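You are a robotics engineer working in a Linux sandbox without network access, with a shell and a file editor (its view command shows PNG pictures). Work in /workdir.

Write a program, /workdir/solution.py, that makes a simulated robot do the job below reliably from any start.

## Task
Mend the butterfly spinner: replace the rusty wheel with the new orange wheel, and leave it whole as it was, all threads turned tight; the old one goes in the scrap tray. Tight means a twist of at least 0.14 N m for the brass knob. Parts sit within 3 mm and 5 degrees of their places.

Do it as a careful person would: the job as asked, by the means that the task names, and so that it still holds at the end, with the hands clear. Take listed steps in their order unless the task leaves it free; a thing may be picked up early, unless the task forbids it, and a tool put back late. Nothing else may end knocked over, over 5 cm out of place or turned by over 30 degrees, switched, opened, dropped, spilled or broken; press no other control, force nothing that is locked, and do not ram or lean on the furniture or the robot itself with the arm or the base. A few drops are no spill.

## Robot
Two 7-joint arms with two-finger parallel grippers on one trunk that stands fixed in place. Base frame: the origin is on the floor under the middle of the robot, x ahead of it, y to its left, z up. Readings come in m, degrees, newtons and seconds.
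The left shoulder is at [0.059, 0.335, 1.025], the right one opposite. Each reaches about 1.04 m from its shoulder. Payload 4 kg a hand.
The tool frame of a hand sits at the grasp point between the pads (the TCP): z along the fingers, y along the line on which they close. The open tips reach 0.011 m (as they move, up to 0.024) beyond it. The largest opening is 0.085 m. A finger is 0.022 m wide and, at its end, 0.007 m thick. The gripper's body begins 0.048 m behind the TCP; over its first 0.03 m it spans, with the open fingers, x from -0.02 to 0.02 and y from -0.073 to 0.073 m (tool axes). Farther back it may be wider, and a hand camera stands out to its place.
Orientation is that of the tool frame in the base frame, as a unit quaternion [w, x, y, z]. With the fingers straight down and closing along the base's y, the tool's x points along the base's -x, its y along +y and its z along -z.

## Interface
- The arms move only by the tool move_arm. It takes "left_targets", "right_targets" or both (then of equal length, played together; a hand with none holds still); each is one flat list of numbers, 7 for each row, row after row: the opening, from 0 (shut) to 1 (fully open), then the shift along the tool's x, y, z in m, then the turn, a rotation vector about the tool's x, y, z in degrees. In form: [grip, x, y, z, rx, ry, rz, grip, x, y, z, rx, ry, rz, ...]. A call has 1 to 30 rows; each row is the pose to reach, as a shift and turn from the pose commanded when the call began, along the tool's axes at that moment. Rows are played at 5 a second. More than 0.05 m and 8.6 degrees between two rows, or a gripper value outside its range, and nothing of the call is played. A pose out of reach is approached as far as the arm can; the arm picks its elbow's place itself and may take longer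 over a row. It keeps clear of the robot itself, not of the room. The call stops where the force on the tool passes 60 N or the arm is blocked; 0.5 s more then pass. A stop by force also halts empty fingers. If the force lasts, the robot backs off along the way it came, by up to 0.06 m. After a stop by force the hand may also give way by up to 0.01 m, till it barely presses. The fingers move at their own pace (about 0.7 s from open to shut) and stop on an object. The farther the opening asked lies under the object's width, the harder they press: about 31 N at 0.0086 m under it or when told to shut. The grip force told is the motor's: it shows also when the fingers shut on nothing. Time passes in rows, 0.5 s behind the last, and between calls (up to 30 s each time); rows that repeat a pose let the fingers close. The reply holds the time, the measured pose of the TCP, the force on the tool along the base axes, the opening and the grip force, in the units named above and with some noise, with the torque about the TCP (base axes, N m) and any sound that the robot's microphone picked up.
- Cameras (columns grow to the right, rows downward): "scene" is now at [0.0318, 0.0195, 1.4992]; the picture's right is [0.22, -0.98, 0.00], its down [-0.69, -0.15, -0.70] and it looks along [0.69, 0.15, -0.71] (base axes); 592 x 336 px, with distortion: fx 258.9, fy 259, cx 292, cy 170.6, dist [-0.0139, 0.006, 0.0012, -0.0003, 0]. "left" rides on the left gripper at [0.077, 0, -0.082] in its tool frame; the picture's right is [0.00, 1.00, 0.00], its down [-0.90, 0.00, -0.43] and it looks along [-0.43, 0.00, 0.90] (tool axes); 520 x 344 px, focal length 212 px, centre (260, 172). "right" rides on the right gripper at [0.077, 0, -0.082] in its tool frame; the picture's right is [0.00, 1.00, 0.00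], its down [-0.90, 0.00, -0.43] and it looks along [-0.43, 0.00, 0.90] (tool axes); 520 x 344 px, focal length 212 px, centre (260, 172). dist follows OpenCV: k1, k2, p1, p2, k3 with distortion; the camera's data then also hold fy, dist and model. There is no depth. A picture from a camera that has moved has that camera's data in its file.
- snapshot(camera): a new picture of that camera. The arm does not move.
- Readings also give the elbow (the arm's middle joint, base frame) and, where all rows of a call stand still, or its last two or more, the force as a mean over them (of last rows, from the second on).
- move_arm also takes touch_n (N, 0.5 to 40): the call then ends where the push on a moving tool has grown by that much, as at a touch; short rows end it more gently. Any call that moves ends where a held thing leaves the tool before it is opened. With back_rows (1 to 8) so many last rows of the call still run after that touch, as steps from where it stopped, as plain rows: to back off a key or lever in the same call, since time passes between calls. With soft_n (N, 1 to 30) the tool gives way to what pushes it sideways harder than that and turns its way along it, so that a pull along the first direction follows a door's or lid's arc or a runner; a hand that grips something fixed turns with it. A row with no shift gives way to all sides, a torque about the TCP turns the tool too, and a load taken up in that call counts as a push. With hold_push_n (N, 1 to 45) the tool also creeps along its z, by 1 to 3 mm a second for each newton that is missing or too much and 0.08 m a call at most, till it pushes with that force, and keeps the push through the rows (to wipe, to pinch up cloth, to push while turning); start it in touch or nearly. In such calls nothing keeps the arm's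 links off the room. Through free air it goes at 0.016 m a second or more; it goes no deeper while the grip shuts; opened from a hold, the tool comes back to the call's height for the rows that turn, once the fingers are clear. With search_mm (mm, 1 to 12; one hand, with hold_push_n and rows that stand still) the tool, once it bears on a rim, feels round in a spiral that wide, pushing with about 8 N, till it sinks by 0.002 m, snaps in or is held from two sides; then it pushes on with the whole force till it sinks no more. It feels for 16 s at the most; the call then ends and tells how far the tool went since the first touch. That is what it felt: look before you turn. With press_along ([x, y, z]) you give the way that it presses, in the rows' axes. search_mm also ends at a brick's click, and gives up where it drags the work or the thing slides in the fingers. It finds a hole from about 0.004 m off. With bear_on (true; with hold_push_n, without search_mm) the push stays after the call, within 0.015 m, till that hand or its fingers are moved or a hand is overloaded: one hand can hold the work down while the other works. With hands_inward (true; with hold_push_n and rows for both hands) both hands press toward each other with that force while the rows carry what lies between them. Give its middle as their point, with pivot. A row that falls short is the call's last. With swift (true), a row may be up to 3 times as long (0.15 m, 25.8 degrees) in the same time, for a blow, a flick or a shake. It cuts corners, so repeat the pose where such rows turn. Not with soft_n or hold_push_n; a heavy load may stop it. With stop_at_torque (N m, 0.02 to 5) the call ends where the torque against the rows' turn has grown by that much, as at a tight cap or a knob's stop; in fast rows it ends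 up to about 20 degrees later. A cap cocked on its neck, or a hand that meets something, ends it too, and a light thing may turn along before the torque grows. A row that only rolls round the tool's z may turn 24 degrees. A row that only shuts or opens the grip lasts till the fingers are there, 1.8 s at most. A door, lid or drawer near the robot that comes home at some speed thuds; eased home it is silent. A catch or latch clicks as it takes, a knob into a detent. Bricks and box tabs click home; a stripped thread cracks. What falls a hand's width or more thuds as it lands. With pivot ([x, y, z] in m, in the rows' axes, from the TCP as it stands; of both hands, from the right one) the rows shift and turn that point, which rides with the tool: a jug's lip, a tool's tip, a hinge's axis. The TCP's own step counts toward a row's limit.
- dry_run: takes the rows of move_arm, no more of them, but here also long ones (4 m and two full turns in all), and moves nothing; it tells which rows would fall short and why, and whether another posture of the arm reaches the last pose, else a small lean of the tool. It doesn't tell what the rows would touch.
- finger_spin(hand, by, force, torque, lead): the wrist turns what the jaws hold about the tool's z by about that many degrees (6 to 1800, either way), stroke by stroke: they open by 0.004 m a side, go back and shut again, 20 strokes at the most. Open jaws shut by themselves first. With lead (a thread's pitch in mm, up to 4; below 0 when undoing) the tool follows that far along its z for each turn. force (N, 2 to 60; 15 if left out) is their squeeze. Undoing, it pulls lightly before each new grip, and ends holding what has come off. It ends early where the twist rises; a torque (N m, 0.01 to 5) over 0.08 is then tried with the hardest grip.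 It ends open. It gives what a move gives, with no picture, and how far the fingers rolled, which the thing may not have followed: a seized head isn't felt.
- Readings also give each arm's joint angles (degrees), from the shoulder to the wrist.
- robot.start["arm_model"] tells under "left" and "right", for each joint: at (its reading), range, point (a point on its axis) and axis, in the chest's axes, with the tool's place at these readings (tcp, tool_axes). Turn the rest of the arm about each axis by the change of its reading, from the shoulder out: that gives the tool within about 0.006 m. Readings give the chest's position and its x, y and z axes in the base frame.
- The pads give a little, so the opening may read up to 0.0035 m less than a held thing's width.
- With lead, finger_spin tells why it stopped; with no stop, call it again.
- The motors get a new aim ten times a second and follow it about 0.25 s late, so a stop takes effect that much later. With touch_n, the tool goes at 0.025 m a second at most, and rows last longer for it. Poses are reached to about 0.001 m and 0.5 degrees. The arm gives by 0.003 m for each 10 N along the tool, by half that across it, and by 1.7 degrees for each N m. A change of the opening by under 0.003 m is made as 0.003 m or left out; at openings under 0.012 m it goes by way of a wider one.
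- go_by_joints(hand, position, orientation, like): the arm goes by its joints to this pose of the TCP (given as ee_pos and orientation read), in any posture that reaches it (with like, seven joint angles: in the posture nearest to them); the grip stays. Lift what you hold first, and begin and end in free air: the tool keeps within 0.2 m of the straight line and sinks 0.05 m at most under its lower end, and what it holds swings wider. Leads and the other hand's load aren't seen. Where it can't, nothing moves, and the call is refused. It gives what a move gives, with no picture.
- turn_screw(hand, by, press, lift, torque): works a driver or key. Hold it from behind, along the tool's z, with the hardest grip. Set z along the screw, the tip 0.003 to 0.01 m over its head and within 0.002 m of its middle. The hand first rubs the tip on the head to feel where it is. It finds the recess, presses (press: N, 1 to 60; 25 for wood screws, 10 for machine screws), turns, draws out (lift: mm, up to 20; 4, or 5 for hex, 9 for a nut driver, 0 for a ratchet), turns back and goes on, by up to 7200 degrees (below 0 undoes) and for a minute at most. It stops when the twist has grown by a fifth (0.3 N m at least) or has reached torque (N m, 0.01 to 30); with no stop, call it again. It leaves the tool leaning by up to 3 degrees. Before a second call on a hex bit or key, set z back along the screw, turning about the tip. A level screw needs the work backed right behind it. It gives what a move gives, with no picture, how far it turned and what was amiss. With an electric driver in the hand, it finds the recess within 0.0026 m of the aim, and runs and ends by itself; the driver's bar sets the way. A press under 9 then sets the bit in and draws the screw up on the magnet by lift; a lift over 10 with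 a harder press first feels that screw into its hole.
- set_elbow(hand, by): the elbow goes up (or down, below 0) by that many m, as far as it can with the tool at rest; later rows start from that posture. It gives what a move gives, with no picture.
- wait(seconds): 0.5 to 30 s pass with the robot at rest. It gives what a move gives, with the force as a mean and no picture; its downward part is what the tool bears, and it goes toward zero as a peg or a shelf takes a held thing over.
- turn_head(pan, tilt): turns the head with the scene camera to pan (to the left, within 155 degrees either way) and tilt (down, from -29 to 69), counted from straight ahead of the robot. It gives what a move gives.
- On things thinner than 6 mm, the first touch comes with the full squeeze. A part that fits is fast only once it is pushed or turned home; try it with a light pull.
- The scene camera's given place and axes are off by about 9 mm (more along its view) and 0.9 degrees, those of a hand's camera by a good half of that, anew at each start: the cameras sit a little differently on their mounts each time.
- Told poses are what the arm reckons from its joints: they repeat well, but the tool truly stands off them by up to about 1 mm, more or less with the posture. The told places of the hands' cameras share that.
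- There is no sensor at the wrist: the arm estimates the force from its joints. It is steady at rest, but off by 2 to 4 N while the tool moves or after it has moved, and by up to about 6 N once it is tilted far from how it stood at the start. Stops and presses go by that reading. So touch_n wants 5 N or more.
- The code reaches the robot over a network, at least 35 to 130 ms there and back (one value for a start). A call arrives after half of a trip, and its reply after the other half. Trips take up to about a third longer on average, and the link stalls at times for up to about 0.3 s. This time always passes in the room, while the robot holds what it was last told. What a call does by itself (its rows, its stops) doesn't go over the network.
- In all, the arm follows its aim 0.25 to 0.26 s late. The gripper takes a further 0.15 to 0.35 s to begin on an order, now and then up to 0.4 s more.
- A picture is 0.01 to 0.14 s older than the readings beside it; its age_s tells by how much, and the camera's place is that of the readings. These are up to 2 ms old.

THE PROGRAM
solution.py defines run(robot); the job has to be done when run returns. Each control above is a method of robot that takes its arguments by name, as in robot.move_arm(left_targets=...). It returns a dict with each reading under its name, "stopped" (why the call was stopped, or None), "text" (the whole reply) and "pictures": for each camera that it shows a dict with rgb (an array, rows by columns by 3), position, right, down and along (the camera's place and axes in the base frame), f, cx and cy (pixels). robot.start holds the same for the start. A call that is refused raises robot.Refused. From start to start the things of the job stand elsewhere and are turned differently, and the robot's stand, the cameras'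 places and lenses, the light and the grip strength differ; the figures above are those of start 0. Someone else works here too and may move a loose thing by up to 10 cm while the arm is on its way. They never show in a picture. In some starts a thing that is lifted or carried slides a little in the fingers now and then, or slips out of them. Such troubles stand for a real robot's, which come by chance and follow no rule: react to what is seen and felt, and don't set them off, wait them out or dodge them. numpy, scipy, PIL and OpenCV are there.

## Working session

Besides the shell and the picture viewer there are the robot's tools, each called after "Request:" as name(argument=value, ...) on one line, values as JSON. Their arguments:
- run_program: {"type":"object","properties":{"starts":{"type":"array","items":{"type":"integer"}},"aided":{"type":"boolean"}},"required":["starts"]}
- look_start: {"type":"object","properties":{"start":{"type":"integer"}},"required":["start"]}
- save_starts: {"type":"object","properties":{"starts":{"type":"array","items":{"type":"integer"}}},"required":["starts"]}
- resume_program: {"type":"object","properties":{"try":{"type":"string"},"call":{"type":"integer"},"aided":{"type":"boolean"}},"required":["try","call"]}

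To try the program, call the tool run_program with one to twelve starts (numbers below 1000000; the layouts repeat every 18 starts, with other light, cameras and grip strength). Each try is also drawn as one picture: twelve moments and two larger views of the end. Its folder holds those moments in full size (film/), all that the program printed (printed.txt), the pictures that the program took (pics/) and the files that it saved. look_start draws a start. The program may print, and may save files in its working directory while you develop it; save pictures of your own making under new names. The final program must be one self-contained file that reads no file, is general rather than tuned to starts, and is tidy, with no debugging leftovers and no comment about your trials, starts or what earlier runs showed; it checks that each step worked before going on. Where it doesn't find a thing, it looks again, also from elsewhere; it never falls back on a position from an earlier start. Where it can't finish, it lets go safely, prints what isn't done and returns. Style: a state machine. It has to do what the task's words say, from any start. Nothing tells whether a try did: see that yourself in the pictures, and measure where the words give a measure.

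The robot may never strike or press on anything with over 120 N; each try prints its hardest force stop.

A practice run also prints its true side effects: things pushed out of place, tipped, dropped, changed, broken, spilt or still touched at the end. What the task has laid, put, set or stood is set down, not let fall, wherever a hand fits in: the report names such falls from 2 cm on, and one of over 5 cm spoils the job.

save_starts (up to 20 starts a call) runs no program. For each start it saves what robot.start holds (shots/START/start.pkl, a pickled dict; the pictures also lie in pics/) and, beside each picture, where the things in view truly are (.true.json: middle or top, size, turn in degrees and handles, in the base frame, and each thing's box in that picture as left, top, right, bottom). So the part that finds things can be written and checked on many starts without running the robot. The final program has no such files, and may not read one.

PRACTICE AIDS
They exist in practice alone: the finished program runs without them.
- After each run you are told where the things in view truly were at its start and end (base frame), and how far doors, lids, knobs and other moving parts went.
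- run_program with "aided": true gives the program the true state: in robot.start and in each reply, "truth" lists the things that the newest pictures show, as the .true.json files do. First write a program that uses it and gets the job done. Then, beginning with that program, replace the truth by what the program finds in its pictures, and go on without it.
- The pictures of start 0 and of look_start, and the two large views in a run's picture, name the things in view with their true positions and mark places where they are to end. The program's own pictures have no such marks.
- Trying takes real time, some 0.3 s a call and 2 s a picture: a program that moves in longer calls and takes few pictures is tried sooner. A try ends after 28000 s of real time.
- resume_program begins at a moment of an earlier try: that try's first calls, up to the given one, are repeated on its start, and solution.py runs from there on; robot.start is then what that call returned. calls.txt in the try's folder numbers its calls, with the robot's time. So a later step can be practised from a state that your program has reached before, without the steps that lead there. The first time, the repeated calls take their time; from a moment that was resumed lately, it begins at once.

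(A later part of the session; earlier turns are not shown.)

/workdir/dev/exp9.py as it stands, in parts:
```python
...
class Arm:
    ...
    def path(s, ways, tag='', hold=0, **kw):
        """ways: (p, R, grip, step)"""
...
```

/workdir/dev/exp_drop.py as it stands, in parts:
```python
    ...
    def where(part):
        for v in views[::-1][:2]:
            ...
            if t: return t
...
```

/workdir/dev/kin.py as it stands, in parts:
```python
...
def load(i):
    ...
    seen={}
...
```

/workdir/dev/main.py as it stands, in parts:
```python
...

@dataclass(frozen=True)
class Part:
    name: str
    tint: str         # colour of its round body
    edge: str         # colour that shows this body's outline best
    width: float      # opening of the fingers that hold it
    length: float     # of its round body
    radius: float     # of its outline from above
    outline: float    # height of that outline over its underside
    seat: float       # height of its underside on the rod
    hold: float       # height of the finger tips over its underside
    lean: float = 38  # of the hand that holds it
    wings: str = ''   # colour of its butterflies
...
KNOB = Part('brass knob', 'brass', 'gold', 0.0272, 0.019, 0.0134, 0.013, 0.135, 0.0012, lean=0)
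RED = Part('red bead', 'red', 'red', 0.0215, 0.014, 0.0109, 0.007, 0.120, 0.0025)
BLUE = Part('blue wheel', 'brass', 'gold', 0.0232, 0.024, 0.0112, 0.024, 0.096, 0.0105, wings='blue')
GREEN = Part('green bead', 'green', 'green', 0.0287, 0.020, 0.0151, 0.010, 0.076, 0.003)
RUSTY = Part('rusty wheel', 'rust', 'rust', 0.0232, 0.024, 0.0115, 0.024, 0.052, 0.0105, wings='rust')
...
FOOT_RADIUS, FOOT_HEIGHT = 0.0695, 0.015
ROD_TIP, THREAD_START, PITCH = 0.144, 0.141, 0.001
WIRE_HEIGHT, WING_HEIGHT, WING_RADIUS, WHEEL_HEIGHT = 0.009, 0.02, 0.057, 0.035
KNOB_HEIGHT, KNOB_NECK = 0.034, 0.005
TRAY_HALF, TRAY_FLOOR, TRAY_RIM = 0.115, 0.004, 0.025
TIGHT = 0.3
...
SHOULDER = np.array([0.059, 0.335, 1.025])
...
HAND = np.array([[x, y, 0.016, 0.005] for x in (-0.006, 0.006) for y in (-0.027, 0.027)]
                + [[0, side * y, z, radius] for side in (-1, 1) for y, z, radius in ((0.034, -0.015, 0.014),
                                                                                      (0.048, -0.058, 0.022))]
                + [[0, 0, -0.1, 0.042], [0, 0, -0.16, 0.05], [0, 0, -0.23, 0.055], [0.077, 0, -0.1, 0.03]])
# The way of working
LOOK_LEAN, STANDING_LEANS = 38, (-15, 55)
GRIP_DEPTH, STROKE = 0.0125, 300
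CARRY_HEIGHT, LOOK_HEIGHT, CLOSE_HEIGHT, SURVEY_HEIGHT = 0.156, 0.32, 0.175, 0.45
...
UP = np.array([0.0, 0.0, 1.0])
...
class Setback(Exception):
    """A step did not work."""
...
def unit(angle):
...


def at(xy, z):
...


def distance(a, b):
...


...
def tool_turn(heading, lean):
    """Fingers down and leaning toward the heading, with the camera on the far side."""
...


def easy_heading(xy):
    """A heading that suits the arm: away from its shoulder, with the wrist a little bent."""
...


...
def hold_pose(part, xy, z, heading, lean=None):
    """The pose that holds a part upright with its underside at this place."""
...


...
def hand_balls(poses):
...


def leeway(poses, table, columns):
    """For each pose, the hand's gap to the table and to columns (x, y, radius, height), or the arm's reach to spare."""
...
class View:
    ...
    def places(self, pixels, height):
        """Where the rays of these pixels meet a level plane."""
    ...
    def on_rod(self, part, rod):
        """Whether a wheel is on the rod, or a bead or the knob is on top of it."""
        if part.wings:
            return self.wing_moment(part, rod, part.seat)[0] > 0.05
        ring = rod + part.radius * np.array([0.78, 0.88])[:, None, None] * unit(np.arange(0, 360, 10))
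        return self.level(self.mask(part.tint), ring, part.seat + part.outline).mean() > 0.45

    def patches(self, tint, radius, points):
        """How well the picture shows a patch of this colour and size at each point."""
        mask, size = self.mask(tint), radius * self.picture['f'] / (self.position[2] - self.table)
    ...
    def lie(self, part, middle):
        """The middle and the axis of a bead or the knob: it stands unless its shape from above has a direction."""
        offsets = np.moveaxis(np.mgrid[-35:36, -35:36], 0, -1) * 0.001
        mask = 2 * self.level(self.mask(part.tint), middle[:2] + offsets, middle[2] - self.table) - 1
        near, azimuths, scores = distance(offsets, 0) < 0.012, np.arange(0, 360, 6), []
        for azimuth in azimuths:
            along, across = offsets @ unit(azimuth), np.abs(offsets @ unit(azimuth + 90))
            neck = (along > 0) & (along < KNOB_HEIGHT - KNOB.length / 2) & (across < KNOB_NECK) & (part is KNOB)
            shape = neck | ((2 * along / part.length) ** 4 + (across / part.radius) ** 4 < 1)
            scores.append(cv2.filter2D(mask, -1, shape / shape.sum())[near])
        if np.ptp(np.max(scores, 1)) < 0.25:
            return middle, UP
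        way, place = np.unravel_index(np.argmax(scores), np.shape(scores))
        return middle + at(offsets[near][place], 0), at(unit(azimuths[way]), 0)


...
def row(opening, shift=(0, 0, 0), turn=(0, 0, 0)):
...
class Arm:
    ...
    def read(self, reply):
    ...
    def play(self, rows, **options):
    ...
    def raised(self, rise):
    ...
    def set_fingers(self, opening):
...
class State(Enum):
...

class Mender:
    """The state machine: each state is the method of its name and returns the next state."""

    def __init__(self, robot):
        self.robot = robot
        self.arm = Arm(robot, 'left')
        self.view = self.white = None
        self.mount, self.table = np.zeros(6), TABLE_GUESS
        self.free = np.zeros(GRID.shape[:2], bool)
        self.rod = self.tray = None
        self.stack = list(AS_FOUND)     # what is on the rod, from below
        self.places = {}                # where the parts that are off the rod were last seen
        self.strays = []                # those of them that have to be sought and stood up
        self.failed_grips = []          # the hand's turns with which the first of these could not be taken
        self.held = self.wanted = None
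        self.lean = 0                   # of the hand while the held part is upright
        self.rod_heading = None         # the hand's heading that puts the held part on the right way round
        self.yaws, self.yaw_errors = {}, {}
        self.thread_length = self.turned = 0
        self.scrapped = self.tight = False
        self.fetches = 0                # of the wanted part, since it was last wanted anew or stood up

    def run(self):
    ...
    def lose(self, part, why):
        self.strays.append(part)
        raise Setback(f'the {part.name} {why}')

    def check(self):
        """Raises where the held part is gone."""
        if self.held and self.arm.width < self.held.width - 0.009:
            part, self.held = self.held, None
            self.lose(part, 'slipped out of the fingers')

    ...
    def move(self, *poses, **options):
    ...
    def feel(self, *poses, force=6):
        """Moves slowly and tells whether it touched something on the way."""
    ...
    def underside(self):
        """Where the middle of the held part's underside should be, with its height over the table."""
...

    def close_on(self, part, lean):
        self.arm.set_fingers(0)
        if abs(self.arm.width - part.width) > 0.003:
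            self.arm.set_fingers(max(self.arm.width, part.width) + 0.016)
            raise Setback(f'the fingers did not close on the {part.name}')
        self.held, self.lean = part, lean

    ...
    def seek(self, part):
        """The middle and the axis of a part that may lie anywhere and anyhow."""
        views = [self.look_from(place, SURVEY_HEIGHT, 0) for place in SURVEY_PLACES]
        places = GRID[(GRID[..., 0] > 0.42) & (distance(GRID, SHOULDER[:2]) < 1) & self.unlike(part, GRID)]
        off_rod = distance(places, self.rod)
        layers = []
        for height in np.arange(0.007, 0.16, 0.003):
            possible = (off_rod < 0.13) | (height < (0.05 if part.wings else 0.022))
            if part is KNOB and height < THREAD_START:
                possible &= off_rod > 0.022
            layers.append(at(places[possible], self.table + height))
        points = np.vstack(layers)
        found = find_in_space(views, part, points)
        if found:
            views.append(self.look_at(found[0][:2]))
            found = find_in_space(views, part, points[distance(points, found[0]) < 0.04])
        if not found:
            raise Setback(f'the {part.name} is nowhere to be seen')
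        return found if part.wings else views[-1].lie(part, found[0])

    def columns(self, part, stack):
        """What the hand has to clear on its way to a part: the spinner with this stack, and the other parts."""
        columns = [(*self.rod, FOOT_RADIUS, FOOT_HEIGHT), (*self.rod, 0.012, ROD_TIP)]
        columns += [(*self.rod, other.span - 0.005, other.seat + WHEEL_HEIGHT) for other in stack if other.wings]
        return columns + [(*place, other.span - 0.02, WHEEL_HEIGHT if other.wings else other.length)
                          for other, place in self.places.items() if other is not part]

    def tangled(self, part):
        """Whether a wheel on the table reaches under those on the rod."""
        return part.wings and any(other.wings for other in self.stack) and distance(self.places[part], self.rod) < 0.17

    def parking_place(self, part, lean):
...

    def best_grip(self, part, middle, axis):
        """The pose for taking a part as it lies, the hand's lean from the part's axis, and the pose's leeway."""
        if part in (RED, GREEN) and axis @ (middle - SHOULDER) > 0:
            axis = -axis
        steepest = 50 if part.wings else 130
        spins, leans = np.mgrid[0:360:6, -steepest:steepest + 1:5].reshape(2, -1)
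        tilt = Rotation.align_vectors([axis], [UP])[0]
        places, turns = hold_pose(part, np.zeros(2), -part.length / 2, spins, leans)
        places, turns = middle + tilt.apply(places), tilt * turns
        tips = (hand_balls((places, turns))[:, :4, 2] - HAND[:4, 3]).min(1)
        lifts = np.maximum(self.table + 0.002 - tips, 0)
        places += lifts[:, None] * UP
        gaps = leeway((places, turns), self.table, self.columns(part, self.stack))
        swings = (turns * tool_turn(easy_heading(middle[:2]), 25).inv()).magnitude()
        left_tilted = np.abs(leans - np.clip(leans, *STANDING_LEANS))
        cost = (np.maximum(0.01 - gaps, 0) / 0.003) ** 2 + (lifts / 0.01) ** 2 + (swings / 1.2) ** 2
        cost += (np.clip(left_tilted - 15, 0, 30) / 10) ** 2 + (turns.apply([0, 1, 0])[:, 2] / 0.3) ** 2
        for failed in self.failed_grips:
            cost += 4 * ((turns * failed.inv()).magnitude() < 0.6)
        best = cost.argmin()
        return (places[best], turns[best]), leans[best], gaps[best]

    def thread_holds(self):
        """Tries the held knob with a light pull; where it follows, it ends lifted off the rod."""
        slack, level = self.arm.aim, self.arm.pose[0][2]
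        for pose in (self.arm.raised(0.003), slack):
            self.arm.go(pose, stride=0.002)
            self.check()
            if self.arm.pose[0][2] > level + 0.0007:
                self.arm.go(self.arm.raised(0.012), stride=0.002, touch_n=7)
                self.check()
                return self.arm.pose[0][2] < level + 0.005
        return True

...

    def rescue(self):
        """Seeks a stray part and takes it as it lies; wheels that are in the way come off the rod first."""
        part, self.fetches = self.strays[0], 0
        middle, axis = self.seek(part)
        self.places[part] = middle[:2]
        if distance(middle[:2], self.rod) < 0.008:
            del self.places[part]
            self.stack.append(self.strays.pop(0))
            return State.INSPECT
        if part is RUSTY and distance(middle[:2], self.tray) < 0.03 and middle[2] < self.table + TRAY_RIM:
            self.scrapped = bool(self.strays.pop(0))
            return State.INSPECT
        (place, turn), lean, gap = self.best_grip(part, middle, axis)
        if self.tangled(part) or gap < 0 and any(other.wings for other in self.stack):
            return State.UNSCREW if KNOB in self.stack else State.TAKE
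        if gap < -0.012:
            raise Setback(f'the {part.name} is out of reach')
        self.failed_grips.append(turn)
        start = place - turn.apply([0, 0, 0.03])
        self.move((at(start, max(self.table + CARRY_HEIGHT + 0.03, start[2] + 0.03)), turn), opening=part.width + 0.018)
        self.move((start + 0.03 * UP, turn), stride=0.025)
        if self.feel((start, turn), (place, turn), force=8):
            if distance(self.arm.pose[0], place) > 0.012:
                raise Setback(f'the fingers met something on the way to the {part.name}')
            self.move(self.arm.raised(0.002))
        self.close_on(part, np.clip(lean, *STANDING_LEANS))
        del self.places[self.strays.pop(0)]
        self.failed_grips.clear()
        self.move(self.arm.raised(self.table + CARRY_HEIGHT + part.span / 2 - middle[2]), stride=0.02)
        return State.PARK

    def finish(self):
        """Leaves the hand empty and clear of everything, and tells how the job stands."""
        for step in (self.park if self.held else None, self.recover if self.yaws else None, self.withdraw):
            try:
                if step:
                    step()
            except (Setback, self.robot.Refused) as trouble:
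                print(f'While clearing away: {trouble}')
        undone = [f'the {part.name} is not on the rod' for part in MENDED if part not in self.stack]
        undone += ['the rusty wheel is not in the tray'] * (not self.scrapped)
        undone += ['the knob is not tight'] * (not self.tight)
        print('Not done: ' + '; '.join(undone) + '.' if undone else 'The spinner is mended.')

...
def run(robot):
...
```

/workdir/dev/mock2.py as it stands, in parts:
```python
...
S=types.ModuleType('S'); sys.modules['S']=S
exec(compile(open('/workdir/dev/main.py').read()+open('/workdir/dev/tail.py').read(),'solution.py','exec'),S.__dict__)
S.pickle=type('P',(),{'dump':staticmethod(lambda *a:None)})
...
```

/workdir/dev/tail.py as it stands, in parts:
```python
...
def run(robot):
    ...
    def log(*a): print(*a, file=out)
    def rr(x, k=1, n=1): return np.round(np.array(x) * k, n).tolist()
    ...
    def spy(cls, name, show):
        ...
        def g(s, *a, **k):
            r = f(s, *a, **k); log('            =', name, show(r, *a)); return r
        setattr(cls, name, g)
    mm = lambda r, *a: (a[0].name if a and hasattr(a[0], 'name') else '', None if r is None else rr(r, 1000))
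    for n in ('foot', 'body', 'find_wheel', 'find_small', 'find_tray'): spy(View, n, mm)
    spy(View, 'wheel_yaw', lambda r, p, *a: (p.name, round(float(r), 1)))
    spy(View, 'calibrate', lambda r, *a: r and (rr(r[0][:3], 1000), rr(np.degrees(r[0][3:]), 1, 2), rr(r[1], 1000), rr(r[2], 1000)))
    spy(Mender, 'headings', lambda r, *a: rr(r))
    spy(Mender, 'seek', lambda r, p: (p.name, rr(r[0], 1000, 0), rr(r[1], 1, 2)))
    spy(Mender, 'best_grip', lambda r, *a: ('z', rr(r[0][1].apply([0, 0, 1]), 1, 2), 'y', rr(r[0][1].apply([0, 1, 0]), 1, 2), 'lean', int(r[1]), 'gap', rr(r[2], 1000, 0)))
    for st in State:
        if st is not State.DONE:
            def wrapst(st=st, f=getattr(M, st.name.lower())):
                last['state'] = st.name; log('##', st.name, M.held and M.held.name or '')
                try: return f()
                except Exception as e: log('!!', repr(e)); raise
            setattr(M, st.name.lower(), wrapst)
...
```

```bash
cd /workdir && cp dev/main.py dev/main_v4.py && python3 - <<'E'
import re
s=open('dev/main.py').read()
def rep(a,b,n=1):
    global s
    assert s.count(a)==n,(a,s.count(a)); s=s.replace(a,b)
rep("KNOB_HEIGHT, KNOB_NECK = 0.034, 0.005\n","KNOB_HEIGHT, KNOB_NECK, KNOB_TILT_ON_BALL = 0.034, 0.005, 123\n")
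rep("LOOK_LEAN, STANDING_LEANS = 38, (-15, 55)","LOOK_LEAN, STANDING_LEANS = 38, (0, 55)")
rep('''        if np.ptp(np.max(scores, 1)) < 0.25:
            return middle, UP
        way, place = np.unravel_index(np.argmax(scores), np.shape(scores))
        return middle + at(offsets[near][place], 0), at(unit(azimuths[way]), 0)
''','''        direction = np.ptp(np.max(scores, 1))
        if direction < (0.15 if part is KNOB else 0.25):
            return middle, UP
        cos, sin = unit(KNOB_TILT_ON_BALL if part is KNOB and direction < 0.31 else 90)
        way, place = np.unravel_index(np.argmax(scores), np.shape(scores))
        return middle + at(offsets[near][place], 0), at(sin * unit(azimuths[way]), cos)
''')
rep('''        self.failed_grips = []          # the hand's turns with which the first of these could not be taken''',
    '''        self.failed_grips = []          # the hand's turns with which the last of these could not be taken''')
rep('''        self.strays.append(part)
        raise''','''        if part not in self.strays:
            self.strays.append(part)
        raise''')
rep("self.arm.width < self.held.width - 0.009:","self.arm.width < self.held.width / 2:")
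rep('''    def close_on(self, part, lean):
        self.arm.set_fingers(0)
        if abs(self.arm.width - part.width) > 0.003:''','''    def close_on(self, part, lean, tolerance=0.003):
        self.arm.set_fingers(0)
        if abs(self.arm.width - part.width) > tolerance:''')
rep('''        """The middle and the axis of a part that may lie anywhere and anyhow."""''','''        """The middle and the axis of a part that may lie anywhere and anyhow, or None."""''')
rep('''            possible = (off_rod < 0.13) | (height < (0.05 if part.wings else 0.022))
            if part is KNOB and height < THREAD_START:
                possible &= off_rod > 0.022
''','''            if part.wings:
                possible = (height < 0.05) | (off_rod < 0.13)
            else:
                possible = (height < 0.022) | (off_rod < (FOOT_RADIUS if height < 0.04 else 0.005))
            if part is KNOB and height < THREAD_START:
                possible &= off_rod > 0.022
''')
rep('''        if not found:
            raise Setback(f'the {part.name} is nowhere to be seen')
        return found if part.wings else views[-1].lie(part, found[0])

    def columns(self, part, stack):
        """What the hand has to clear on its way to a part: the spinner with this stack, and the other parts."""
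        columns = [(*self.rod, FOOT_RADIUS, FOOT_HEIGHT), (*self.rod, 0.012, ROD_TIP)]
        columns += [(*self.rod, other.span - 0.005, other.seat + WHEEL_HEIGHT) for other in stack if other.wings]
        return columns + [(*place, other.span - 0.02, WHEEL_HEIGHT if other.wings else other.length)
                          for other, place in self.places.items() if other is not part]

    def tangled(self, part):
        """Whether a wheel on the table reaches under those on the rod."""
        return part.wings and any(other.wings for other in self.stack) and distance(self.places[part], self.rod) < 0.17
''','''        return views[-1].lie(part, found[0]) if found and not part.wings else found

    def spinner_columns(self, stack):
        """What the hand has to clear of the spinner with this stack."""
        wheels = [(*self.rod, part.span - 0.005, part.seat + WHEEL_HEIGHT) for part in stack if part.wings]
        return [(*self.rod, FOOT_RADIUS, FOOT_HEIGHT), (*self.rod, 0.012, ROD_TIP), *wheels]

    def columns(self, part, stack):
        """The spinner and the other parts, which the hand should clear on its way to a part."""
        others = [(*place, other.span - 0.02, WHEEL_HEIGHT if other.wings else other.length)
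                  for other, place in self.places.items() if other is not part]
        return self.spinner_columns(stack) + others

    def wheels_on_rod(self):
        return any(part.wings for part in self.stack)

    def tangled(self, part):
        """Whether a wheel on the table reaches under those on the rod."""
        return part.wings and self.wheels_on_rod() and distance(self.places[part], self.rod) < 0.17
''')
rep('''        lifts = np.maximum(self.table + 0.002 - tips, 0)
        places += lifts[:, None] * UP
        gaps = leeway((places, turns), self.table, self.columns(part, self.stack))
        swings = (turns * tool_turn(easy_heading(middle[:2]), 25).inv()).magnitude()
        left_tilted = np.abs(leans - np.clip(leans, *STANDING_LEANS))
        cost = (np.maximum(0.01 - gaps, 0) / 0.003) ** 2 + (lifts / 0.01) ** 2 + (swings / 1.2) ** 2
        cost += (np.clip(left_tilted - 15, 0, 30) / 10) ** 2 + (turns.apply([0, 1, 0])[:, 2] / 0.3) ** 2
''','''        lifts = np.maximum(self.table + 0.002 - tips, 0)
        # Tips that are lifted clear of the table go forward too, so that the pads still cover the part.
        places += lifts[:, None] * at(turns.apply(UP), 1)
        slants = np.abs(turns.apply([0, 1, 0])[:, 2])
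        gaps = np.where(slants < 0.25, leeway((places, turns), self.table, self.spinner_columns(self.stack)), -1)
        crowding = np.clip(0.01 - leeway((places, turns), self.table, self.columns(part, self.stack)), 0, 0.02)
        swings = (turns * tool_turn(easy_heading(middle[:2]), 25).inv()).magnitude()
        left_tilted = np.abs(leans - np.clip(leans, *STANDING_LEANS))
        cost = (np.maximum(0.01 - gaps, 0) / 0.003) ** 2 + (crowding / 0.008) ** 2 + (lifts / 0.01) ** 2
        cost += (np.clip(left_tilted - 15, 0, 30) / 10) ** 2 + (slants / 0.2) ** 2 + (swings / 1.2) ** 2
''')
a=s.index("    def rescue(self):"); b=s.index("    def finish(self):")
s=s[:a]+'''    def rescue(self):
        """Seeks the latest stray part and takes it as it lies; wheels that are in the way come off the rod first."""
        part, self.fetches = self.strays[-1], 0
        found = self.seek(part)
        if not found:
            return self.make_room(f'the {part.name} is nowhere to be seen')
        middle, axis = found
        if distance(middle[:2], self.rod) < 0.008:
            self.places.pop(part, None)
            self.stack.append(self.strays.pop())
            return State.INSPECT
        self.places[part] = middle[:2]
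        if part is RUSTY and distance(middle[:2], self.tray) < 0.03 and middle[2] < self.table + TRAY_RIM:
            self.strays.pop()
            self.scrapped = True
            return State.INSPECT
        pose, lean, gap = self.best_grip(part, middle, axis)
        # What can't be taken across its axis is taken by its ends and brought to a better place, still lying.
        by_ends = gap < 0 and axis is not UP and not part.wings
        if by_ends:
            pose, _, gap = self.best_grip(part, middle + axis * 0.007 * (part is KNOB), np.cross(UP, axis))
        if gap < (0 if self.wheels_on_rod() else -0.012) or self.tangled(part):
            return self.make_room(f'the {part.name} is out of reach')
        self.failed_grips.append(pose[1])
        self.reach_for(part, *pose)
        self.close_on(part, 0 if by_ends else np.clip(lean, *STANDING_LEANS), tolerance=0.01)
        self.failed_grips.clear()
        del self.places[part]
        if not by_ends:
            self.strays.pop()
        self.move(self.arm.raised(self.table + CARRY_HEIGHT + part.span / 2 - middle[2]), stride=0.02)
        return State.PARK

'''+s[b:]
rep('''    def thread_holds(self):''','''    def reach_for(self, part, place, turn):
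        """Brings the open fingers round a stray part: down from above, and the last of the way along themselves."""
        start = place - turn.apply([0, 0, 0.03])
        self.move((at(start, max(self.table + CARRY_HEIGHT, start[2]) + 0.03), turn), opening=part.width + 0.022)
        self.move((start + 0.03 * UP, turn), stride=0.025)
        if self.feel((start, turn), (place, turn), force=8):
            if distance(self.arm.pose[0], place) > 0.012:
                raise Setback(f'the fingers met something on the way to the {part.name}')
            self.move(self.arm.raised(0.002))

    def make_room(self, trouble):
        """The state that takes the spinner further apart, as long as there are wheels on it."""
        if not self.wheels_on_rod():
            raise Setback(trouble)
        return State.UNSCREW if KNOB in self.stack else State.TAKE

    def thread_holds(self):''')
open('dev/main.py','w').write(s)
E
sed -i "s/lambda r, p: (p.name, rr(r\[0\], 1000, 0), rr(r\[1\], 1, 2)))/lambda r, p: (p.name, r and rr(r[0], 1000, 0), r and rr(r[1], 1, 2)))/" dev/tail.py; grep -n "'seek'" dev/tail.py; awk 'length>120' dev/main.py; grep -n "Rotation.align" dev/main.py; python3 -c "
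from scipy.spatial.transform import Rotation as R; import numpy as np
print(R.align_vectors([[0.5,0,0]],[[0,0,1.]])[0].apply([0,0,1]), R.align_vectors([[0,0,-1.]],[[0,0,1.]])[0].apply([0,0,1]))"
```

```text
42:    spy(Mender, 'seek', lambda r, p: (p.name, r and rr(r[0], 1000, 0), r and rr(r[1], 1, 2)))
813:        tilt = Rotation.align_vectors([axis], [UP])[0]
[1.00000000e+00 0.00000000e+00 2.22044605e-16] [ 1.2246468e-16  0.0000000e+00 -1.0000000e+00]
```

```bash
cd /workdir && python3 - <<'E'
s=open('dev/main.py').read()
def rep(a,b,n=1):
    global s
    assert s.count(a)==n,(a,s.count(a)); s=s.replace(a,b)
a=s.index("    def best_grip(self"); b=s.index("    def reach_for(self")
s=s[:a]+'''    def best_grip(self, part, middle, axis, by_ends=False):
        """The best way to take a part as it lies: across its axis, or by its ends, which only moves it."""
        if by_ends:
            middle, axis = middle + axis * (KNOB_HEIGHT - KNOB.length) / 2 * (part is KNOB), np.cross(UP, axis)
        elif part in (RED, GREEN) and axis @ (middle - SHOULDER) > 0:
            axis = -axis
        steepest = 50 if part.wings else 130
        spins, leans = np.mgrid[0:360:6, -steepest:steepest + 1:5].reshape(2, -1)
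        tilt = Rotation.align_vectors([axis], [UP])[0]
        places, turns = hold_pose(part, np.zeros(2), -part.length / 2, spins, leans)
        places, turns = middle + tilt.apply(places), tilt * turns
        tips = (hand_balls((places, turns))[:, :4, 2] - HAND[:4, 3]).min(1)
        lifts = np.maximum(self.table + 0.002 - tips, 0)
        # Tips that are lifted clear of the table go forward too, so that the pads still cover the part.
        places += lifts[:, None] * at(turns.apply(UP), 1)
        slants = np.abs(turns.apply([0, 1, 0])[:, 2])
        gaps = np.where(slants < 0.25, leeway((places, turns), self.table, self.spinner_columns(self.stack)), -1)
        crowding = np.clip(0.01 - leeway((places, turns), self.table, self.columns(part, self.stack)), 0, 0.02)
        swings = (turns * tool_turn(easy_heading(middle[:2]), 25).inv()).magnitude()
        standing_leans = np.clip(leans, *STANDING_LEANS)
        left_tilted = np.abs(leans - standing_leans)
        stands = (left_tilted <= 35) & (not by_ends)
        cost = np.where(stands, (np.maximum(left_tilted - 15, 0) / 10) ** 2, 10 if by_ends else 14)
        cost += (np.maximum(0.01 - gaps, 0) / 0.003) ** 2 + (crowding / 0.008) ** 2 + (lifts / 0.01) ** 2
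        cost += (slants / 0.2) ** 2 + (swings / 1.5) ** 2 + (swings / 1.6) ** 4
        for failed in self.failed_grips:
            cost += 4 * ((turns * failed.inv()).magnitude() < 0.6)
        k = cost.argmin()
        return Grip(places[k], turns[k], stands[k], standing_leans[k] * stands[k], gaps[k], cost[k])

'''+s[b:]
rep('''    def reach_for(self, part, place, turn):
        """Brings the open fingers round a stray part: down from above, and the last of the way along themselves."""
        start = place - turn.apply([0, 0, 0.03])
''','''    def reach_for(self, part, place, turn):
        """Brings the open fingers round a stray part: down from above, and the last of the way along themselves."""
        start = place - turn.apply([0, 0, 0.03])
''')
a=s.index("        pose, lean, gap = self.best_grip(part, middle, axis)"); b=s.index("        self.move(self.arm.raised(self.table + CARRY_HEIGHT + part.span / 2")
s=s[:a]+'''        ways = (False,) if axis is UP or part.wings else (False, True)
        grip = min((self.best_grip(part, middle, axis, by_ends) for by_ends in ways), key=lambda grip: grip.cost)
        if grip.gap < (0 if self.wheels_on_rod() else -0.012) or self.tangled(part):
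            return self.make_room(f'the {part.name} is out of reach')
        self.failed_grips.append(grip.turn)
        self.reach_for(part, grip.place, grip.turn)
        self.close_on(part, grip.lean, tolerance=0.01)
        self.failed_grips.clear()
        del self.places[part]
        if grip.stands:
            self.strays.pop()
'''+s[b:]
rep('''class Mender:
''','''@dataclass
class Grip:
    place: np.ndarray
    turn: Rotation
    stands: bool    # whether the part will stand when it is set down
    lean: float     # of the hand then
    gap: float
    cost: float


class Mender:
''')
open('dev/main.py','w').write(s)
t=open('dev/tail.py').read()
a=t.index("    spy(Mender, 'best_grip'"); b=t.index("\n",a)
t=t[:a]+"    spy(Mender, 'best_grip', lambda r, *a: ('ends' if a[3] else '', 'z', rr(r.turn.apply([0, 0, 1]), 1, 2), 'y', rr(r.turn.apply([0, 1, 0]), 1, 2), 'lean', int(r.lean), int(r.stands), 'gap', rr(r.gap, 1000, 0), 'c', rr(r.cost)))"+t[b:]
open('dev/tail.py','w').write(t)
E
awk 'length>120' dev/main.py; cat > dev/t_grip.py <<'E'
import sys; sys.path.insert(0,'/workdir/dev')
from main import *
import kin
class R: start=kin.load(0)[0]
M=Mender(R); M.rod=np.array([0.66,0.05]); M.stack=[RUSTY,GREEN,BLUE]
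print(R.start['arm_model']['left'][6] if isinstance(R.start['arm_model']['left'],list) else [j['range'] for j in R.start['arm_model']['left']['joints']])
for part,h in((KNOB,0.0134),(RED,0.011)):
  for xy in ([0.6,0.3],[0.7,0.35],[0.84,0.1],[0.55,-0.1],[0.85,-0.15]):
    for tilt in (90,123)[:1+(part is KNOB)]:
        out=[]
        for az in range(0,360,30):
            c,s=unit(tilt); axis=at(s*unit(az+easy_heading(xy)),c)
            g,e=min(((M.best_grip(part,at(xy,0.74+h),axis,e),e) for e in (False,True)),key=lambda g:g[0].cost)
            out.append(f"{'E' if e else 'S' if g.stands else 'L'}{g.cost:3.0f}/{np.degrees(np.arccos(-g.turn.apply(UP)[2])):2.0f}{'!' if g.gap<0 else ' '}")
        print(part.name[:4],xy,tilt,*out)
E
python3 dev/t_grip.py
```

```text
Traceback (most recent call last):
  File "/workdir/dev/t_grip.py", line 6, in <module>
    print(R.start['arm_model']['left'][6] if isinstance(R.start['arm_model']['left'],list) else [j['range'] for j in R.start['arm_model']['left']['joints']])
                                                                                                                     ~~~~~~~~~~~~~~~~~~~~~~~~~~~~^^^^^^^^^^
KeyError: 'joints'
```

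```bash
cd /workdir && sed -i "s/^print(R.start.*/print({k:(v.get('range') if isinstance(v,dict) else '') for k,v in R.start['arm_model']['left'].items()})/" dev/t_grip.py && python3 dev/t_grip.py
```

```text
{'at': '', 'range': '', 'point': '', 'axis': '', 'slides': '', 'tcp': '', 'tool_axes': ''}
bras [0.6, 0.3] 90 S  0/20  S  1/20  S  1/20  S  3/20  S  1/70  S  1/70  S  3/60  S  1/70  S  1/70  S  3/20  S  1/20  S  1/20 
bras [0.6, 0.3] 123 E 12/15  S  4/45  S  3/43  S  5/43  S  8/43  E 11/10  E 12/15  E 11/10  S  8/43  S  6/38  S  4/38  S  9/35 
bras [0.7, 0.35] 90 S  3/ 5  S  2/11  S  1/21  S  3/20  S  2/70  S  1/70  S  1/70  S  1/70  S  6/20  S  3/20  S  2/16  S  3/ 5 
bras [0.7, 0.35] 123 E 12/15  E 11/10  S  5/44  S  5/43  S  8/43  E 11/10  E 12/15  E 11/10  S  8/43  S  6/39  E 10/ 5  E 11/10 
bras [0.84, 0.1] 90 L 26/27  E 11/50  E 10/30  E 13/28  S  2/70  S  5/61  L 25/28  E 11/40  E 10/30  E 37/27! L 15/36  L 14/30 
bras [0.84, 0.1] 123 E604/27! E 11/50  E 10/30  E 14/28  S  8/43  S 13/43  L 20/30  E 11/40  E 11/30  E 32/27! E 62/27! E216/37!
bras [0.55, -0.1] 90 S  4/ 2  S  3/ 7  E 10/15  E 10/20  S  6/18  S  1/70  S  1/70  S  1/70  S  2/70  S  3/15  S  2/13  S  3/ 9 
bras [0.55, -0.1] 123 E 12/10  E 11/10  E 10/ 5  E 10/ 2  S 10/46  E 11/10  E 12/10  E 11/10  S  8/43  S  5/44  E 10/ 5  E 11/10 
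bras [0.85, -0.15] 90 L 87/41! L434/41! E 27/46! E 21/46  E 38/65! S 21/46  L 16/51  S 55/65! E 85/41! E 90/41! E508/41! L105/41!
bras [0.85, -0.15] 123 L1422/106! E555/60! E 34/46! E 20/51  E 53/65! S 30/45! L 15/54  L 17/55  E103/41! E105/41! E526/41! L1422/106!
red  [0.6, 0.3] 90 S  4/60  S  1/70  S  2/70  S  3/20  S  2/70  S  2/65  S  4/60  S  1/70  S  2/70  S  3/20  S  2/70  S  2/65 
red  [0.7, 0.35] 90 S  1/70  S  1/70  S  6/20  S  3/20  S  2/70  S  1/70  S  1/70  S  1/70  S  6/20  S  3/20  S  2/70  S  1/70 
red  [0.84, 0.1] 90 L 31/28! E 11/45  E 10/30  E 27/28! S  2/70  S  6/61  L 31/28! E 11/36  E 10/30  E 16/27  S  2/70  S  6/61 
red  [0.55, -0.1] 90 S  1/70  S  1/70  S  2/70  E 10/10  S  7/18  S  1/70  S  1/70  S  1/70  S  2/70  E 10/10  S  7/18  S  1/70 
red  [0.85, -0.15] 90 L 18/51  S 50/65! E 21/46  E 14/51  E 59/60! S 21/46  L 18/51  S 50/65! E131/41! E112/41! S428/60! S 21/46 
```

```bash
cd /workdir && python3 - <<'E'
s=open('dev/main.py').read()
def rep(a,b,n=1):
    global s
    assert s.count(a)==n,(a,s.count(a)); s=s.replace(a,b)
rep("38, (0, 55)","38, (-15, 55)")
rep('''        elif part in (RED, GREEN) and axis @ (middle - SHOULDER) > 0:
            axis = -axis
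''','')
rep('''        places += lifts[:, None] * at(turns.apply(UP), 1)
''','''        fingers = turns.apply(UP)
        places += lifts[:, None] * at(fingers, 1)
''')
rep('''        cost += (slants / 0.2) ** 2 + (swings / 1.5) ** 2 + (swings / 1.6) ** 4
''','''        cost += (slants / 0.2) ** 2 + (np.maximum(0.7 + fingers[:, 2], 0) / 0.15) ** 2
        cost += (swings / 1.5) ** 2 + (swings / 1.6) ** 4
''')
rep('''        ways = (False,) if axis is UP or part.wings else (False, True)
        grip = min((self.best_grip(part, middle, axis, by_ends) for by_ends in ways), key=lambda grip: grip.cost)
''','''        grips = [self.best_grip(part, middle, axis)]
        if axis is not UP and not part.wings:
            grips.append(self.best_grip(part, middle, axis, by_ends=True))
            if part is not KNOB:
                grips.append(self.best_grip(part, middle, -axis))
        grip = min(grips, key=lambda grip: grip.cost)
''')
open('dev/main.py','w').write(s)
t=open('dev/tail.py').read()
t=t.replace("('ends' if a[3] else '', 'z'","('z'")
open('dev/tail.py','w').write(t)
t=open('dev/t_grip.py').read()
t=t.replace("min(((M.best_grip(part,at(xy,0.74+h),axis,e),e) for e in (False,True))","min(((M.best_grip(part,at(xy,0.74+h),axis*k,e),e) for e,k in ((False,1),(True,1),(False,-1))[:2+(part is RED)])")
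open('dev/t_grip.py','w').write(t)
E
python3 dev/t_grip.py; python3 - <<'E'
import sys; sys.path.insert(0,'/workdir/dev'); import kin
print(kin.load(0)[0]['arm_model']['left']['range'])
E
```

```text
{'at': '', 'range': '', 'point': '', 'axis': '', 'slides': '', 'tcp': '', 'tool_axes': ''}
bras [0.6, 0.3] 90 S  0/20  S  1/20  S  1/20  S  3/20  S  2/55  S  1/55  S  1/55  S  1/55  S  2/55  S  3/20  S  1/20  S  1/20 
bras [0.6, 0.3] 123 E 12/15  S  4/45  S  3/43  S  5/43  S  8/43  E 11/10  E 12/15  E 11/10  S  8/43  S  6/38  S  4/38  S  9/35 
bras [0.7, 0.35] 90 S  3/ 5  S  2/11  S  1/21  S  3/20  S  2/55  S  1/55  S  1/55  S  1/55  S  5/40  S  3/20  S  2/16  S  3/ 5 
bras [0.7, 0.35] 123 E 12/15  E 11/10  S  5/44  S  5/43  S  8/43  E 11/10  E 12/15  E 11/10  S  8/43  S  6/39  E 10/ 5  E 11/10 
bras [0.84, 0.1] 90 L 26/27  E 11/50  E 10/30  E 13/28  S  2/55  S  3/50  L 25/28  E 11/40  E 10/30  E 37/27! L 15/36  L 14/30 
bras [0.84, 0.1] 123 E604/27! E 11/50  E 10/30  E 14/28  S  8/43  S 13/43  L 20/30  E 11/40  E 11/30  E 32/27! E 62/27! E216/37!
bras [0.55, -0.1] 90 S  4/ 2  S  3/ 7  E 10/15  E 10/20  S  6/18  S  2/55  S  1/55  S  1/55  S  2/55  S  3/15  S  2/13  S  3/ 9 
bras [0.55, -0.1] 123 E 12/10  E 11/10  E 10/ 5  E 10/ 2  S 10/46  E 11/10  E 12/10  E 11/10  S  8/43  S  5/44  E 10/ 5  E 11/10 
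bras [0.85, -0.15] 90 L 87/41! L434/41! E 27/46! E 21/46  E 40/60! S 13/46  S  4/51  S 56/60! E 85/41! E 90/41! E508/41! L105/41!
bras [0.85, -0.15] 123 L1464/106! E557/60! E 34/46! E 20/51  E 55/60! S 30/45! L 16/54  L 17/55  E103/41! E105/41! E526/41! L1464/106!
red  [0.6, 0.3] 90 S  0/20  S  1/20  S  1/20  S  3/20  S  1/20  S  1/20  S  0/20  S  1/20  S  1/20  S  3/20  S  1/20  S  1/20 
red  [0.7, 0.35] 90 S  1/55  S  1/55  S  2/21  S  3/20  S  2/55  S  1/55  S  1/55  S  1/55  S  2/21  S  3/20  S  2/55  S  1/55 
red  [0.84, 0.1] 90 L 20/27  E 11/45  E 10/30  E 27/28! S  2/55  S  4/51  L 20/27  E 11/36  E 10/30  E 16/27  S  2/55  S  4/51 
red  [0.55, -0.1] 90 S  1/55  S  1/55  S  2/55  S  3/15  S  3/13  S  2/55  S  1/55  S  1/55  S  2/55  S  3/15  S  3/13  S  2/55 
red  [0.85, -0.15] 90 S  5/51  S 51/60! E 21/46  E 14/51  E 61/60! S 13/46  S  5/51  S 51/60! E131/41! E112/41! S428/60! S 13/46 
[[-175.0, 175.0], [-126.0, 126.0], [-175.0, 175.0], [2.0, 145.0], [-175.0, 175.0], [-117.0, 117.0], [-175.0, 175.0]]
```

```bash
cd /workdir && python3 dev/mock2.py 0 0 3 2>&1 | tail -3; timeout 550 python3 dev/mock2.py 0.012 0.005 2 6 7 2>&1 | cut -c1-150 | tail -50
```

```text
The spinner is mended.
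3 370 thread 2150.0 [('rust', 0), ('gree', 1), ('blue', 1), ('red ', 1), ('bras', 1), ('oran', 1)] [ 0. -0.]
RESCUE: the fingers did not close on the brass knob
RESCUE: the fingers did not close on the brass knob
   set down with tilt brass knob 105
   (slip) brass knob
      lies [0.53 0.14] [-0.12  0.12] [0. 0. 1.]
PARK: the brass knob slipped out of the fingers
   (shove) red bead
   (slip) green bead
THREAD: the green bead slipped out of the fingers
   (slip) red bead
THREAD: the red bead slipped out of the fingers
   LET FALL red bead 0.16851580984071846
INSPECT: the red bead is not on the rod
INSPECT: the red bead is not on the rod
INSPECT: the red bead is not on the rod
INSPECT: the red bead is not on the rod
INSPECT: the red bead is not on the rod
INSPECT: the red bead is not on the rod
Not done: the red bead is not on the rod; the brass knob is not on the rod; the knob is not tight.
2 481 thread 0 [('rust', 0), ('gree', 1), ('blue', 1), ('red ', 0), ('bras', 0), ('oran', 1)] [-0.  0.]
   (slip) brass knob
      lies [ 0.61 -0.08] [-0.04 -0.23] [-0.06  1.    0.  ]
PARK: the brass knob slipped out of the fingers
   set down with tilt brass knob 20
   (slip) blue wheel
      lies [0.65 0.05] [ 0.01 -0.1 ] [ 0.06 -0.51  0.86]
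THREAD: the blue wheel slipped out of the fingers
   (shove) brass knob
   (slip) orange wheel
TAKE: the orange wheel slipped out of the fingers
   (shove) green bead
FETCH: the fingers did not close on the green bead
   (slip) green bead
      lies [0.85 0.21] [0.21 0.07] [ 0.73 -0.69  0.  ]
THREAD: the green bead slipped out of the fingers
   (slip) green bead
      lies [0.68 0.28] [0.04 0.13] [-0.88  0.48  0.  ]
RESCUE: the green bead slipped out of the fingers
   set down with tilt green bead 20
FETCH: the brass knob is hard to get at
   (slip) brass knob
      lies [ 0.56 -0.07] [-0.08 -0.22] [-0.99  0.1   0.  ]
SCREW: the brass knob slipped out of the fingers
   (slip) brass knob
      lies [0.58 0.42] [-0.06  0.27] [0. 0. 1.]
PARK: the brass knob slipped out of the fingers
The spinner is mended.
6 754 thread 2150.0 [('rust', 0), ('gree', 1), ('blue', 1), ('red ', 1), ('bras', 1), ('oran', 1)] [0. 0.]
The spinner is mended.
7 368 thread 2150.0 [('rust', 0), ('gree', 1), ('blue', 1), ('red ', 1), ('bras', 1), ('oran', 1)] [0. 0.]
```

```bash
cd /workdir && cat > dev/exp_small.py <<'E'


def experiment(M, log, views):
    rng = np.random.default_rng(int(M.robot.start['left_ee_pos'][0] * 1e4) + 1)
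    todo = [KNOB, KNOB, RED, KNOB, RED, KNOB]
    carry, next_step = M.carry, M.next_step
    armed = []
    def dropping(xy, heading, height=CARRY_HEIGHT):
        part = M.held
        if armed and part is armed[0]:
            armed.clear(); here = M.underside()[0]; z = rng.choice([0.06, 0.1, 0.156])
            if z < 0.15:
                M.move(M.arm.raised(z))
            else:
                carry(here + (M.rod - here) * rng.uniform(0, 0.4), heading)
            d = M.arm.aim[1].inv().apply(at((M.rod - here) / distance(M.rod, here), 0)); step = rng.choice([0, 0.01, 0.02]) * (z > 0.15)
            M.arm.play([row(part.width + 0.008, d * step * k) for k in (1, 2, 3, 4, 4, 4, 4)])
            M.arm.set_fingers(0); log('DROP', part.name, z, step); M.check()
        carry(xy, heading, height)
    def staged():
        if RED in M.stack: return next_step()
        if not armed:
            if not todo: return State.DONE
            armed.append(todo.pop(0)); M.fetches = 0
        M.wanted = armed[0]
        return State.FETCH
    M.carry, M.next_step = dropping, staged
    M.run()
E
cat dev/main.py dev/tail.py dev/exp_small.py > solution.py
```

```text
(no output)
```

Request:
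run_program(starts=[108,112,117,122], aided=true)

```text
start 108: the program ran to its end; ended at 595 s after 311 calls; force stops 0; side effects: spinner knob was dropped, not set down; picture: runs/017_start108/film.png
truly, at the start (base frame, m): cast iron spinner foot middle [0.715, 0.194, 0.812], turned -73.0 degrees; new orange wheel middle [0.693, 0.443, 0.756], turned 109.0 degrees; green bead middle [0.715, 0.194, 0.826], turned -73.0 degrees; blue wheel middle [0.729, 0.19, 0.85], turned -13.0 degrees; brass knob middle [0.715, 0.194, 0.892], turned -73.0 degrees; rusty wheel middle [0.718, 0.178, 0.807], turned -73.0 degrees; spinner scrap top [0.748, -0.08, 0.744], turned -90.0 degrees
truly, at the end (base frame, m): cast iron spinner foot middle [0.715, 0.195, 0.812], turned -73.0 degrees; new orange wheel middle [0.698, 0.441, 0.756], turned 108.0 degrees; green bead middle [0.715, 0.195, 0.826], turned -73.0 degrees; blue wheel middle [0.729, 0.19, 0.85], turned -13.0 degrees; brass knob middle [0.664, 0.586, 0.757], turned 78.0 degrees; rusty wheel middle [0.718, 0.178, 0.807], turned -73.0 degrees; spinner scrap top [0.748, -0.08, 0.744], turned -90.0 degrees
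SCREW: the brass knob slipped out of the fingers
SCREW: the brass knob slipped out of the fingers
THREAD: the red bead slipped out of the fingers
SCREW: the brass knob slipped out of the fingers
THREAD: the red bead slipped out of the fingers
SCREW: the brass knob slipped out of the fingers
Not done: the orange wheel is not on the rod; the red bead is not on the rod; the brass knob is not on the rod; the rusty wheel is not in the tray; the knob is not tight.

start 112: the program ran to its end; ended at 629 s after 367 calls; force stops 0; side effects: spinner small bead on the floor; picture: runs/017_start112/film.png
truly, at the start (base frame, m): cast iron spinner foot middle [0.665, -0.006, 0.812], turned -111.0 degrees; new orange wheel middle [0.629, 0.188, 0.756], turned 88.0 degrees; green bead middle [0.665, -0.006, 0.826], turned -111.0 degrees; blue wheel middle [0.673, -0.019, 0.85], turned -51.0 degrees; red bead middle [0.665, -0.006, 0.867], turned -111.0 degrees; brass knob middle [0.665, -0.006, 0.892], turned -111.0 degrees; rusty wheel middle [0.657, -0.021, 0.807], turned -111.0 degrees; spinner scrap top [0.698, -0.28, 0.744], turned -90.0 degrees
truly, at the end (base frame, m): cast iron spinner foot middle [0.665, -0.006, 0.812], turned -111.0 degrees; new orange wheel middle [0.629, 0.188, 0.756], turned 88.0 degrees; green bead middle [0.803, 0.143, 0.75], turned -96.0 degrees; blue wheel middle [0.782, 0.317, 0.754], turned -21.0 degrees; brass knob middle [0.635, 0.375, 0.757], turned 26.0 degrees; rusty wheel middle [0.672, 0.499, 0.755], turned -65.0 degrees; spinner scrap top [0.698, -0.28, 0.744], turned -90.0 degrees
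SCREW: the brass knob slipped out of the fingers
SCREW: the brass knob slipped out of the fingers
RESCUE: the fingers did not close on the brass knob
THREAD: the red bead slipped out of the fingers
SCRAP: the tray is not to be seen
SCREW: the brass knob slipped out of the fingers
THREAD: the red bead slipped out of the fingers
RESCUE: the red bead is nowhere to be seen
RESCUE: the red bead is nowhere to be seen
RESCUE: the red bead is nowhere to be seen
RESCUE: the red bead is nowhere to be seen
RESCUE: the red bead is nowhere to be seen
RESCUE: the red bead is nowhere to be seen
Not done: the orange wheel is not on the rod; the green bead is not on the rod; the blue wheel is not on the rod; the red bead is not on the rod; the brass knob is not on the rod; the rusty wheel is not in the tray; the knob is not tight.

start 117: the program ran to its end; ended at 529 s after 291 calls; force stops 0; side effects: none; picture: runs/017_start117/film.png
truly, at the start (base frame, m): cast iron spinner foot middle [0.604, 0.149, 0.812], turned -85.0 degrees; new orange wheel middle [0.743, 0.343, 0.756], turned 107.0 degrees; green bead middle [0.604, 0.149, 0.826], turned -85.0 degrees; blue wheel middle [0.617, 0.142, 0.85], turned -25.0 degrees; red bead middle [0.604, 0.149, 0.867], turned -85.0 degrees; brass knob middle [0.604, 0.149, 0.892], turned -85.0 degrees; rusty wheel middle [0.604, 0.132, 0.807], turned -85.0 degrees; spinner scrap top [0.698, -0.18, 0.744], turned -90.0 degrees; scrap tray middle [0.698, -0.18, 0.752], turned -90.0 degrees
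truly, at the end (base frame, m): cast iron spinner foot middle [0.604, 0.149, 0.812], turned -85.0 degrees; new orange wheel middle [0.743, 0.343, 0.756], turned 107.0 degrees; green bead middle [0.604, 0.149, 0.826], turned -85.0 degrees; blue wheel middle [0.617, 0.142, 0.85], turned -25.0 degrees; red bead middle [0.872, 0.172, 0.75], turned -94.0 degrees; brass knob middle [0.678, 0.501, 0.757], turned 9.0 degrees; rusty wheel middle [0.604, 0.132, 0.807], turned -85.0 degrees; spinner scrap top [0.698, -0.18, 0.744], turned -90.0 degrees
SCREW: the brass knob slipped out of the fingers
SCREW: the brass knob slipped out of the fingers
THREAD: the red bead slipped out of the fingers
SCREW: the brass knob slipped out of the fingers
THREAD: the red bead slipped out of the fingers
SCREW: the brass knob slipped out of the fingers
Not done: the orange wheel is not on the rod; the red bead is not on the rod; the brass knob is not on the rod; the rusty wheel is not in the tray; the knob is not tight.

start 122: the program ran to its end; ended at 562 s after 310 calls; force stops 0; side effects: none; picture: runs/017_start122/film.png
truly, at the start (base frame, m): cast iron spinner foot middle [0.67, 0.21, 0.812], turned -48.0 degrees; new orange wheel middle [0.734, 0.563, 0.756], turned -56.0 degrees; green bead middle [0.67, 0.21, 0.826], turned -48.0 degrees; blue wheel middle [0.685, 0.212, 0.85], turned 12.0 degrees; red bead middle [0.67, 0.21, 0.867], turned -48.0 degrees; brass knob middle [0.67, 0.21, 0.892], turned -48.0 degrees; rusty wheel middle [0.68, 0.197, 0.807], turned -48.0 degrees; spinner scrap top [0.748, -0.08, 0.744], turned -90.0 degrees
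truly, at the end (base frame, m): cast iron spinner foot middle [0.67, 0.21, 0.812], turned -47.0 degrees; new orange wheel middle [0.745, 0.563, 0.756], turned -53.0 degrees; green bead middle [0.67, 0.21, 0.826], turned -47.0 degrees; blue wheel middle [0.685, 0.212, 0.85], turned 13.0 degrees; red bead middle [0.617, 0.668, 0.747], turned 90.0 degrees; brass knob middle [0.604, 0.512, 0.757], turned -17.0 degrees; rusty wheel middle [0.68, 0.196, 0.807], turned -47.0 degrees; spinner scrap top [0.748, -0.08, 0.744], turned -90.0 degrees
SCREW: the brass knob slipped out of the fingers
SCREW: the brass knob slipped out of the fingers
THREAD: the red bead slipped out of the fingers
RESCUE: the fingers did not close on the red bead
SCREW: the brass knob slipped out of the fingers
THREAD: the red bead slipped out of the fingers
SCREW: the brass knob slipped out of the fingers
Not done: the orange wheel is not on the rod; the red bead is not on the rod; the brass knob is not on the rod; the rusty wheel is not in the tray; the knob is not tight.
```

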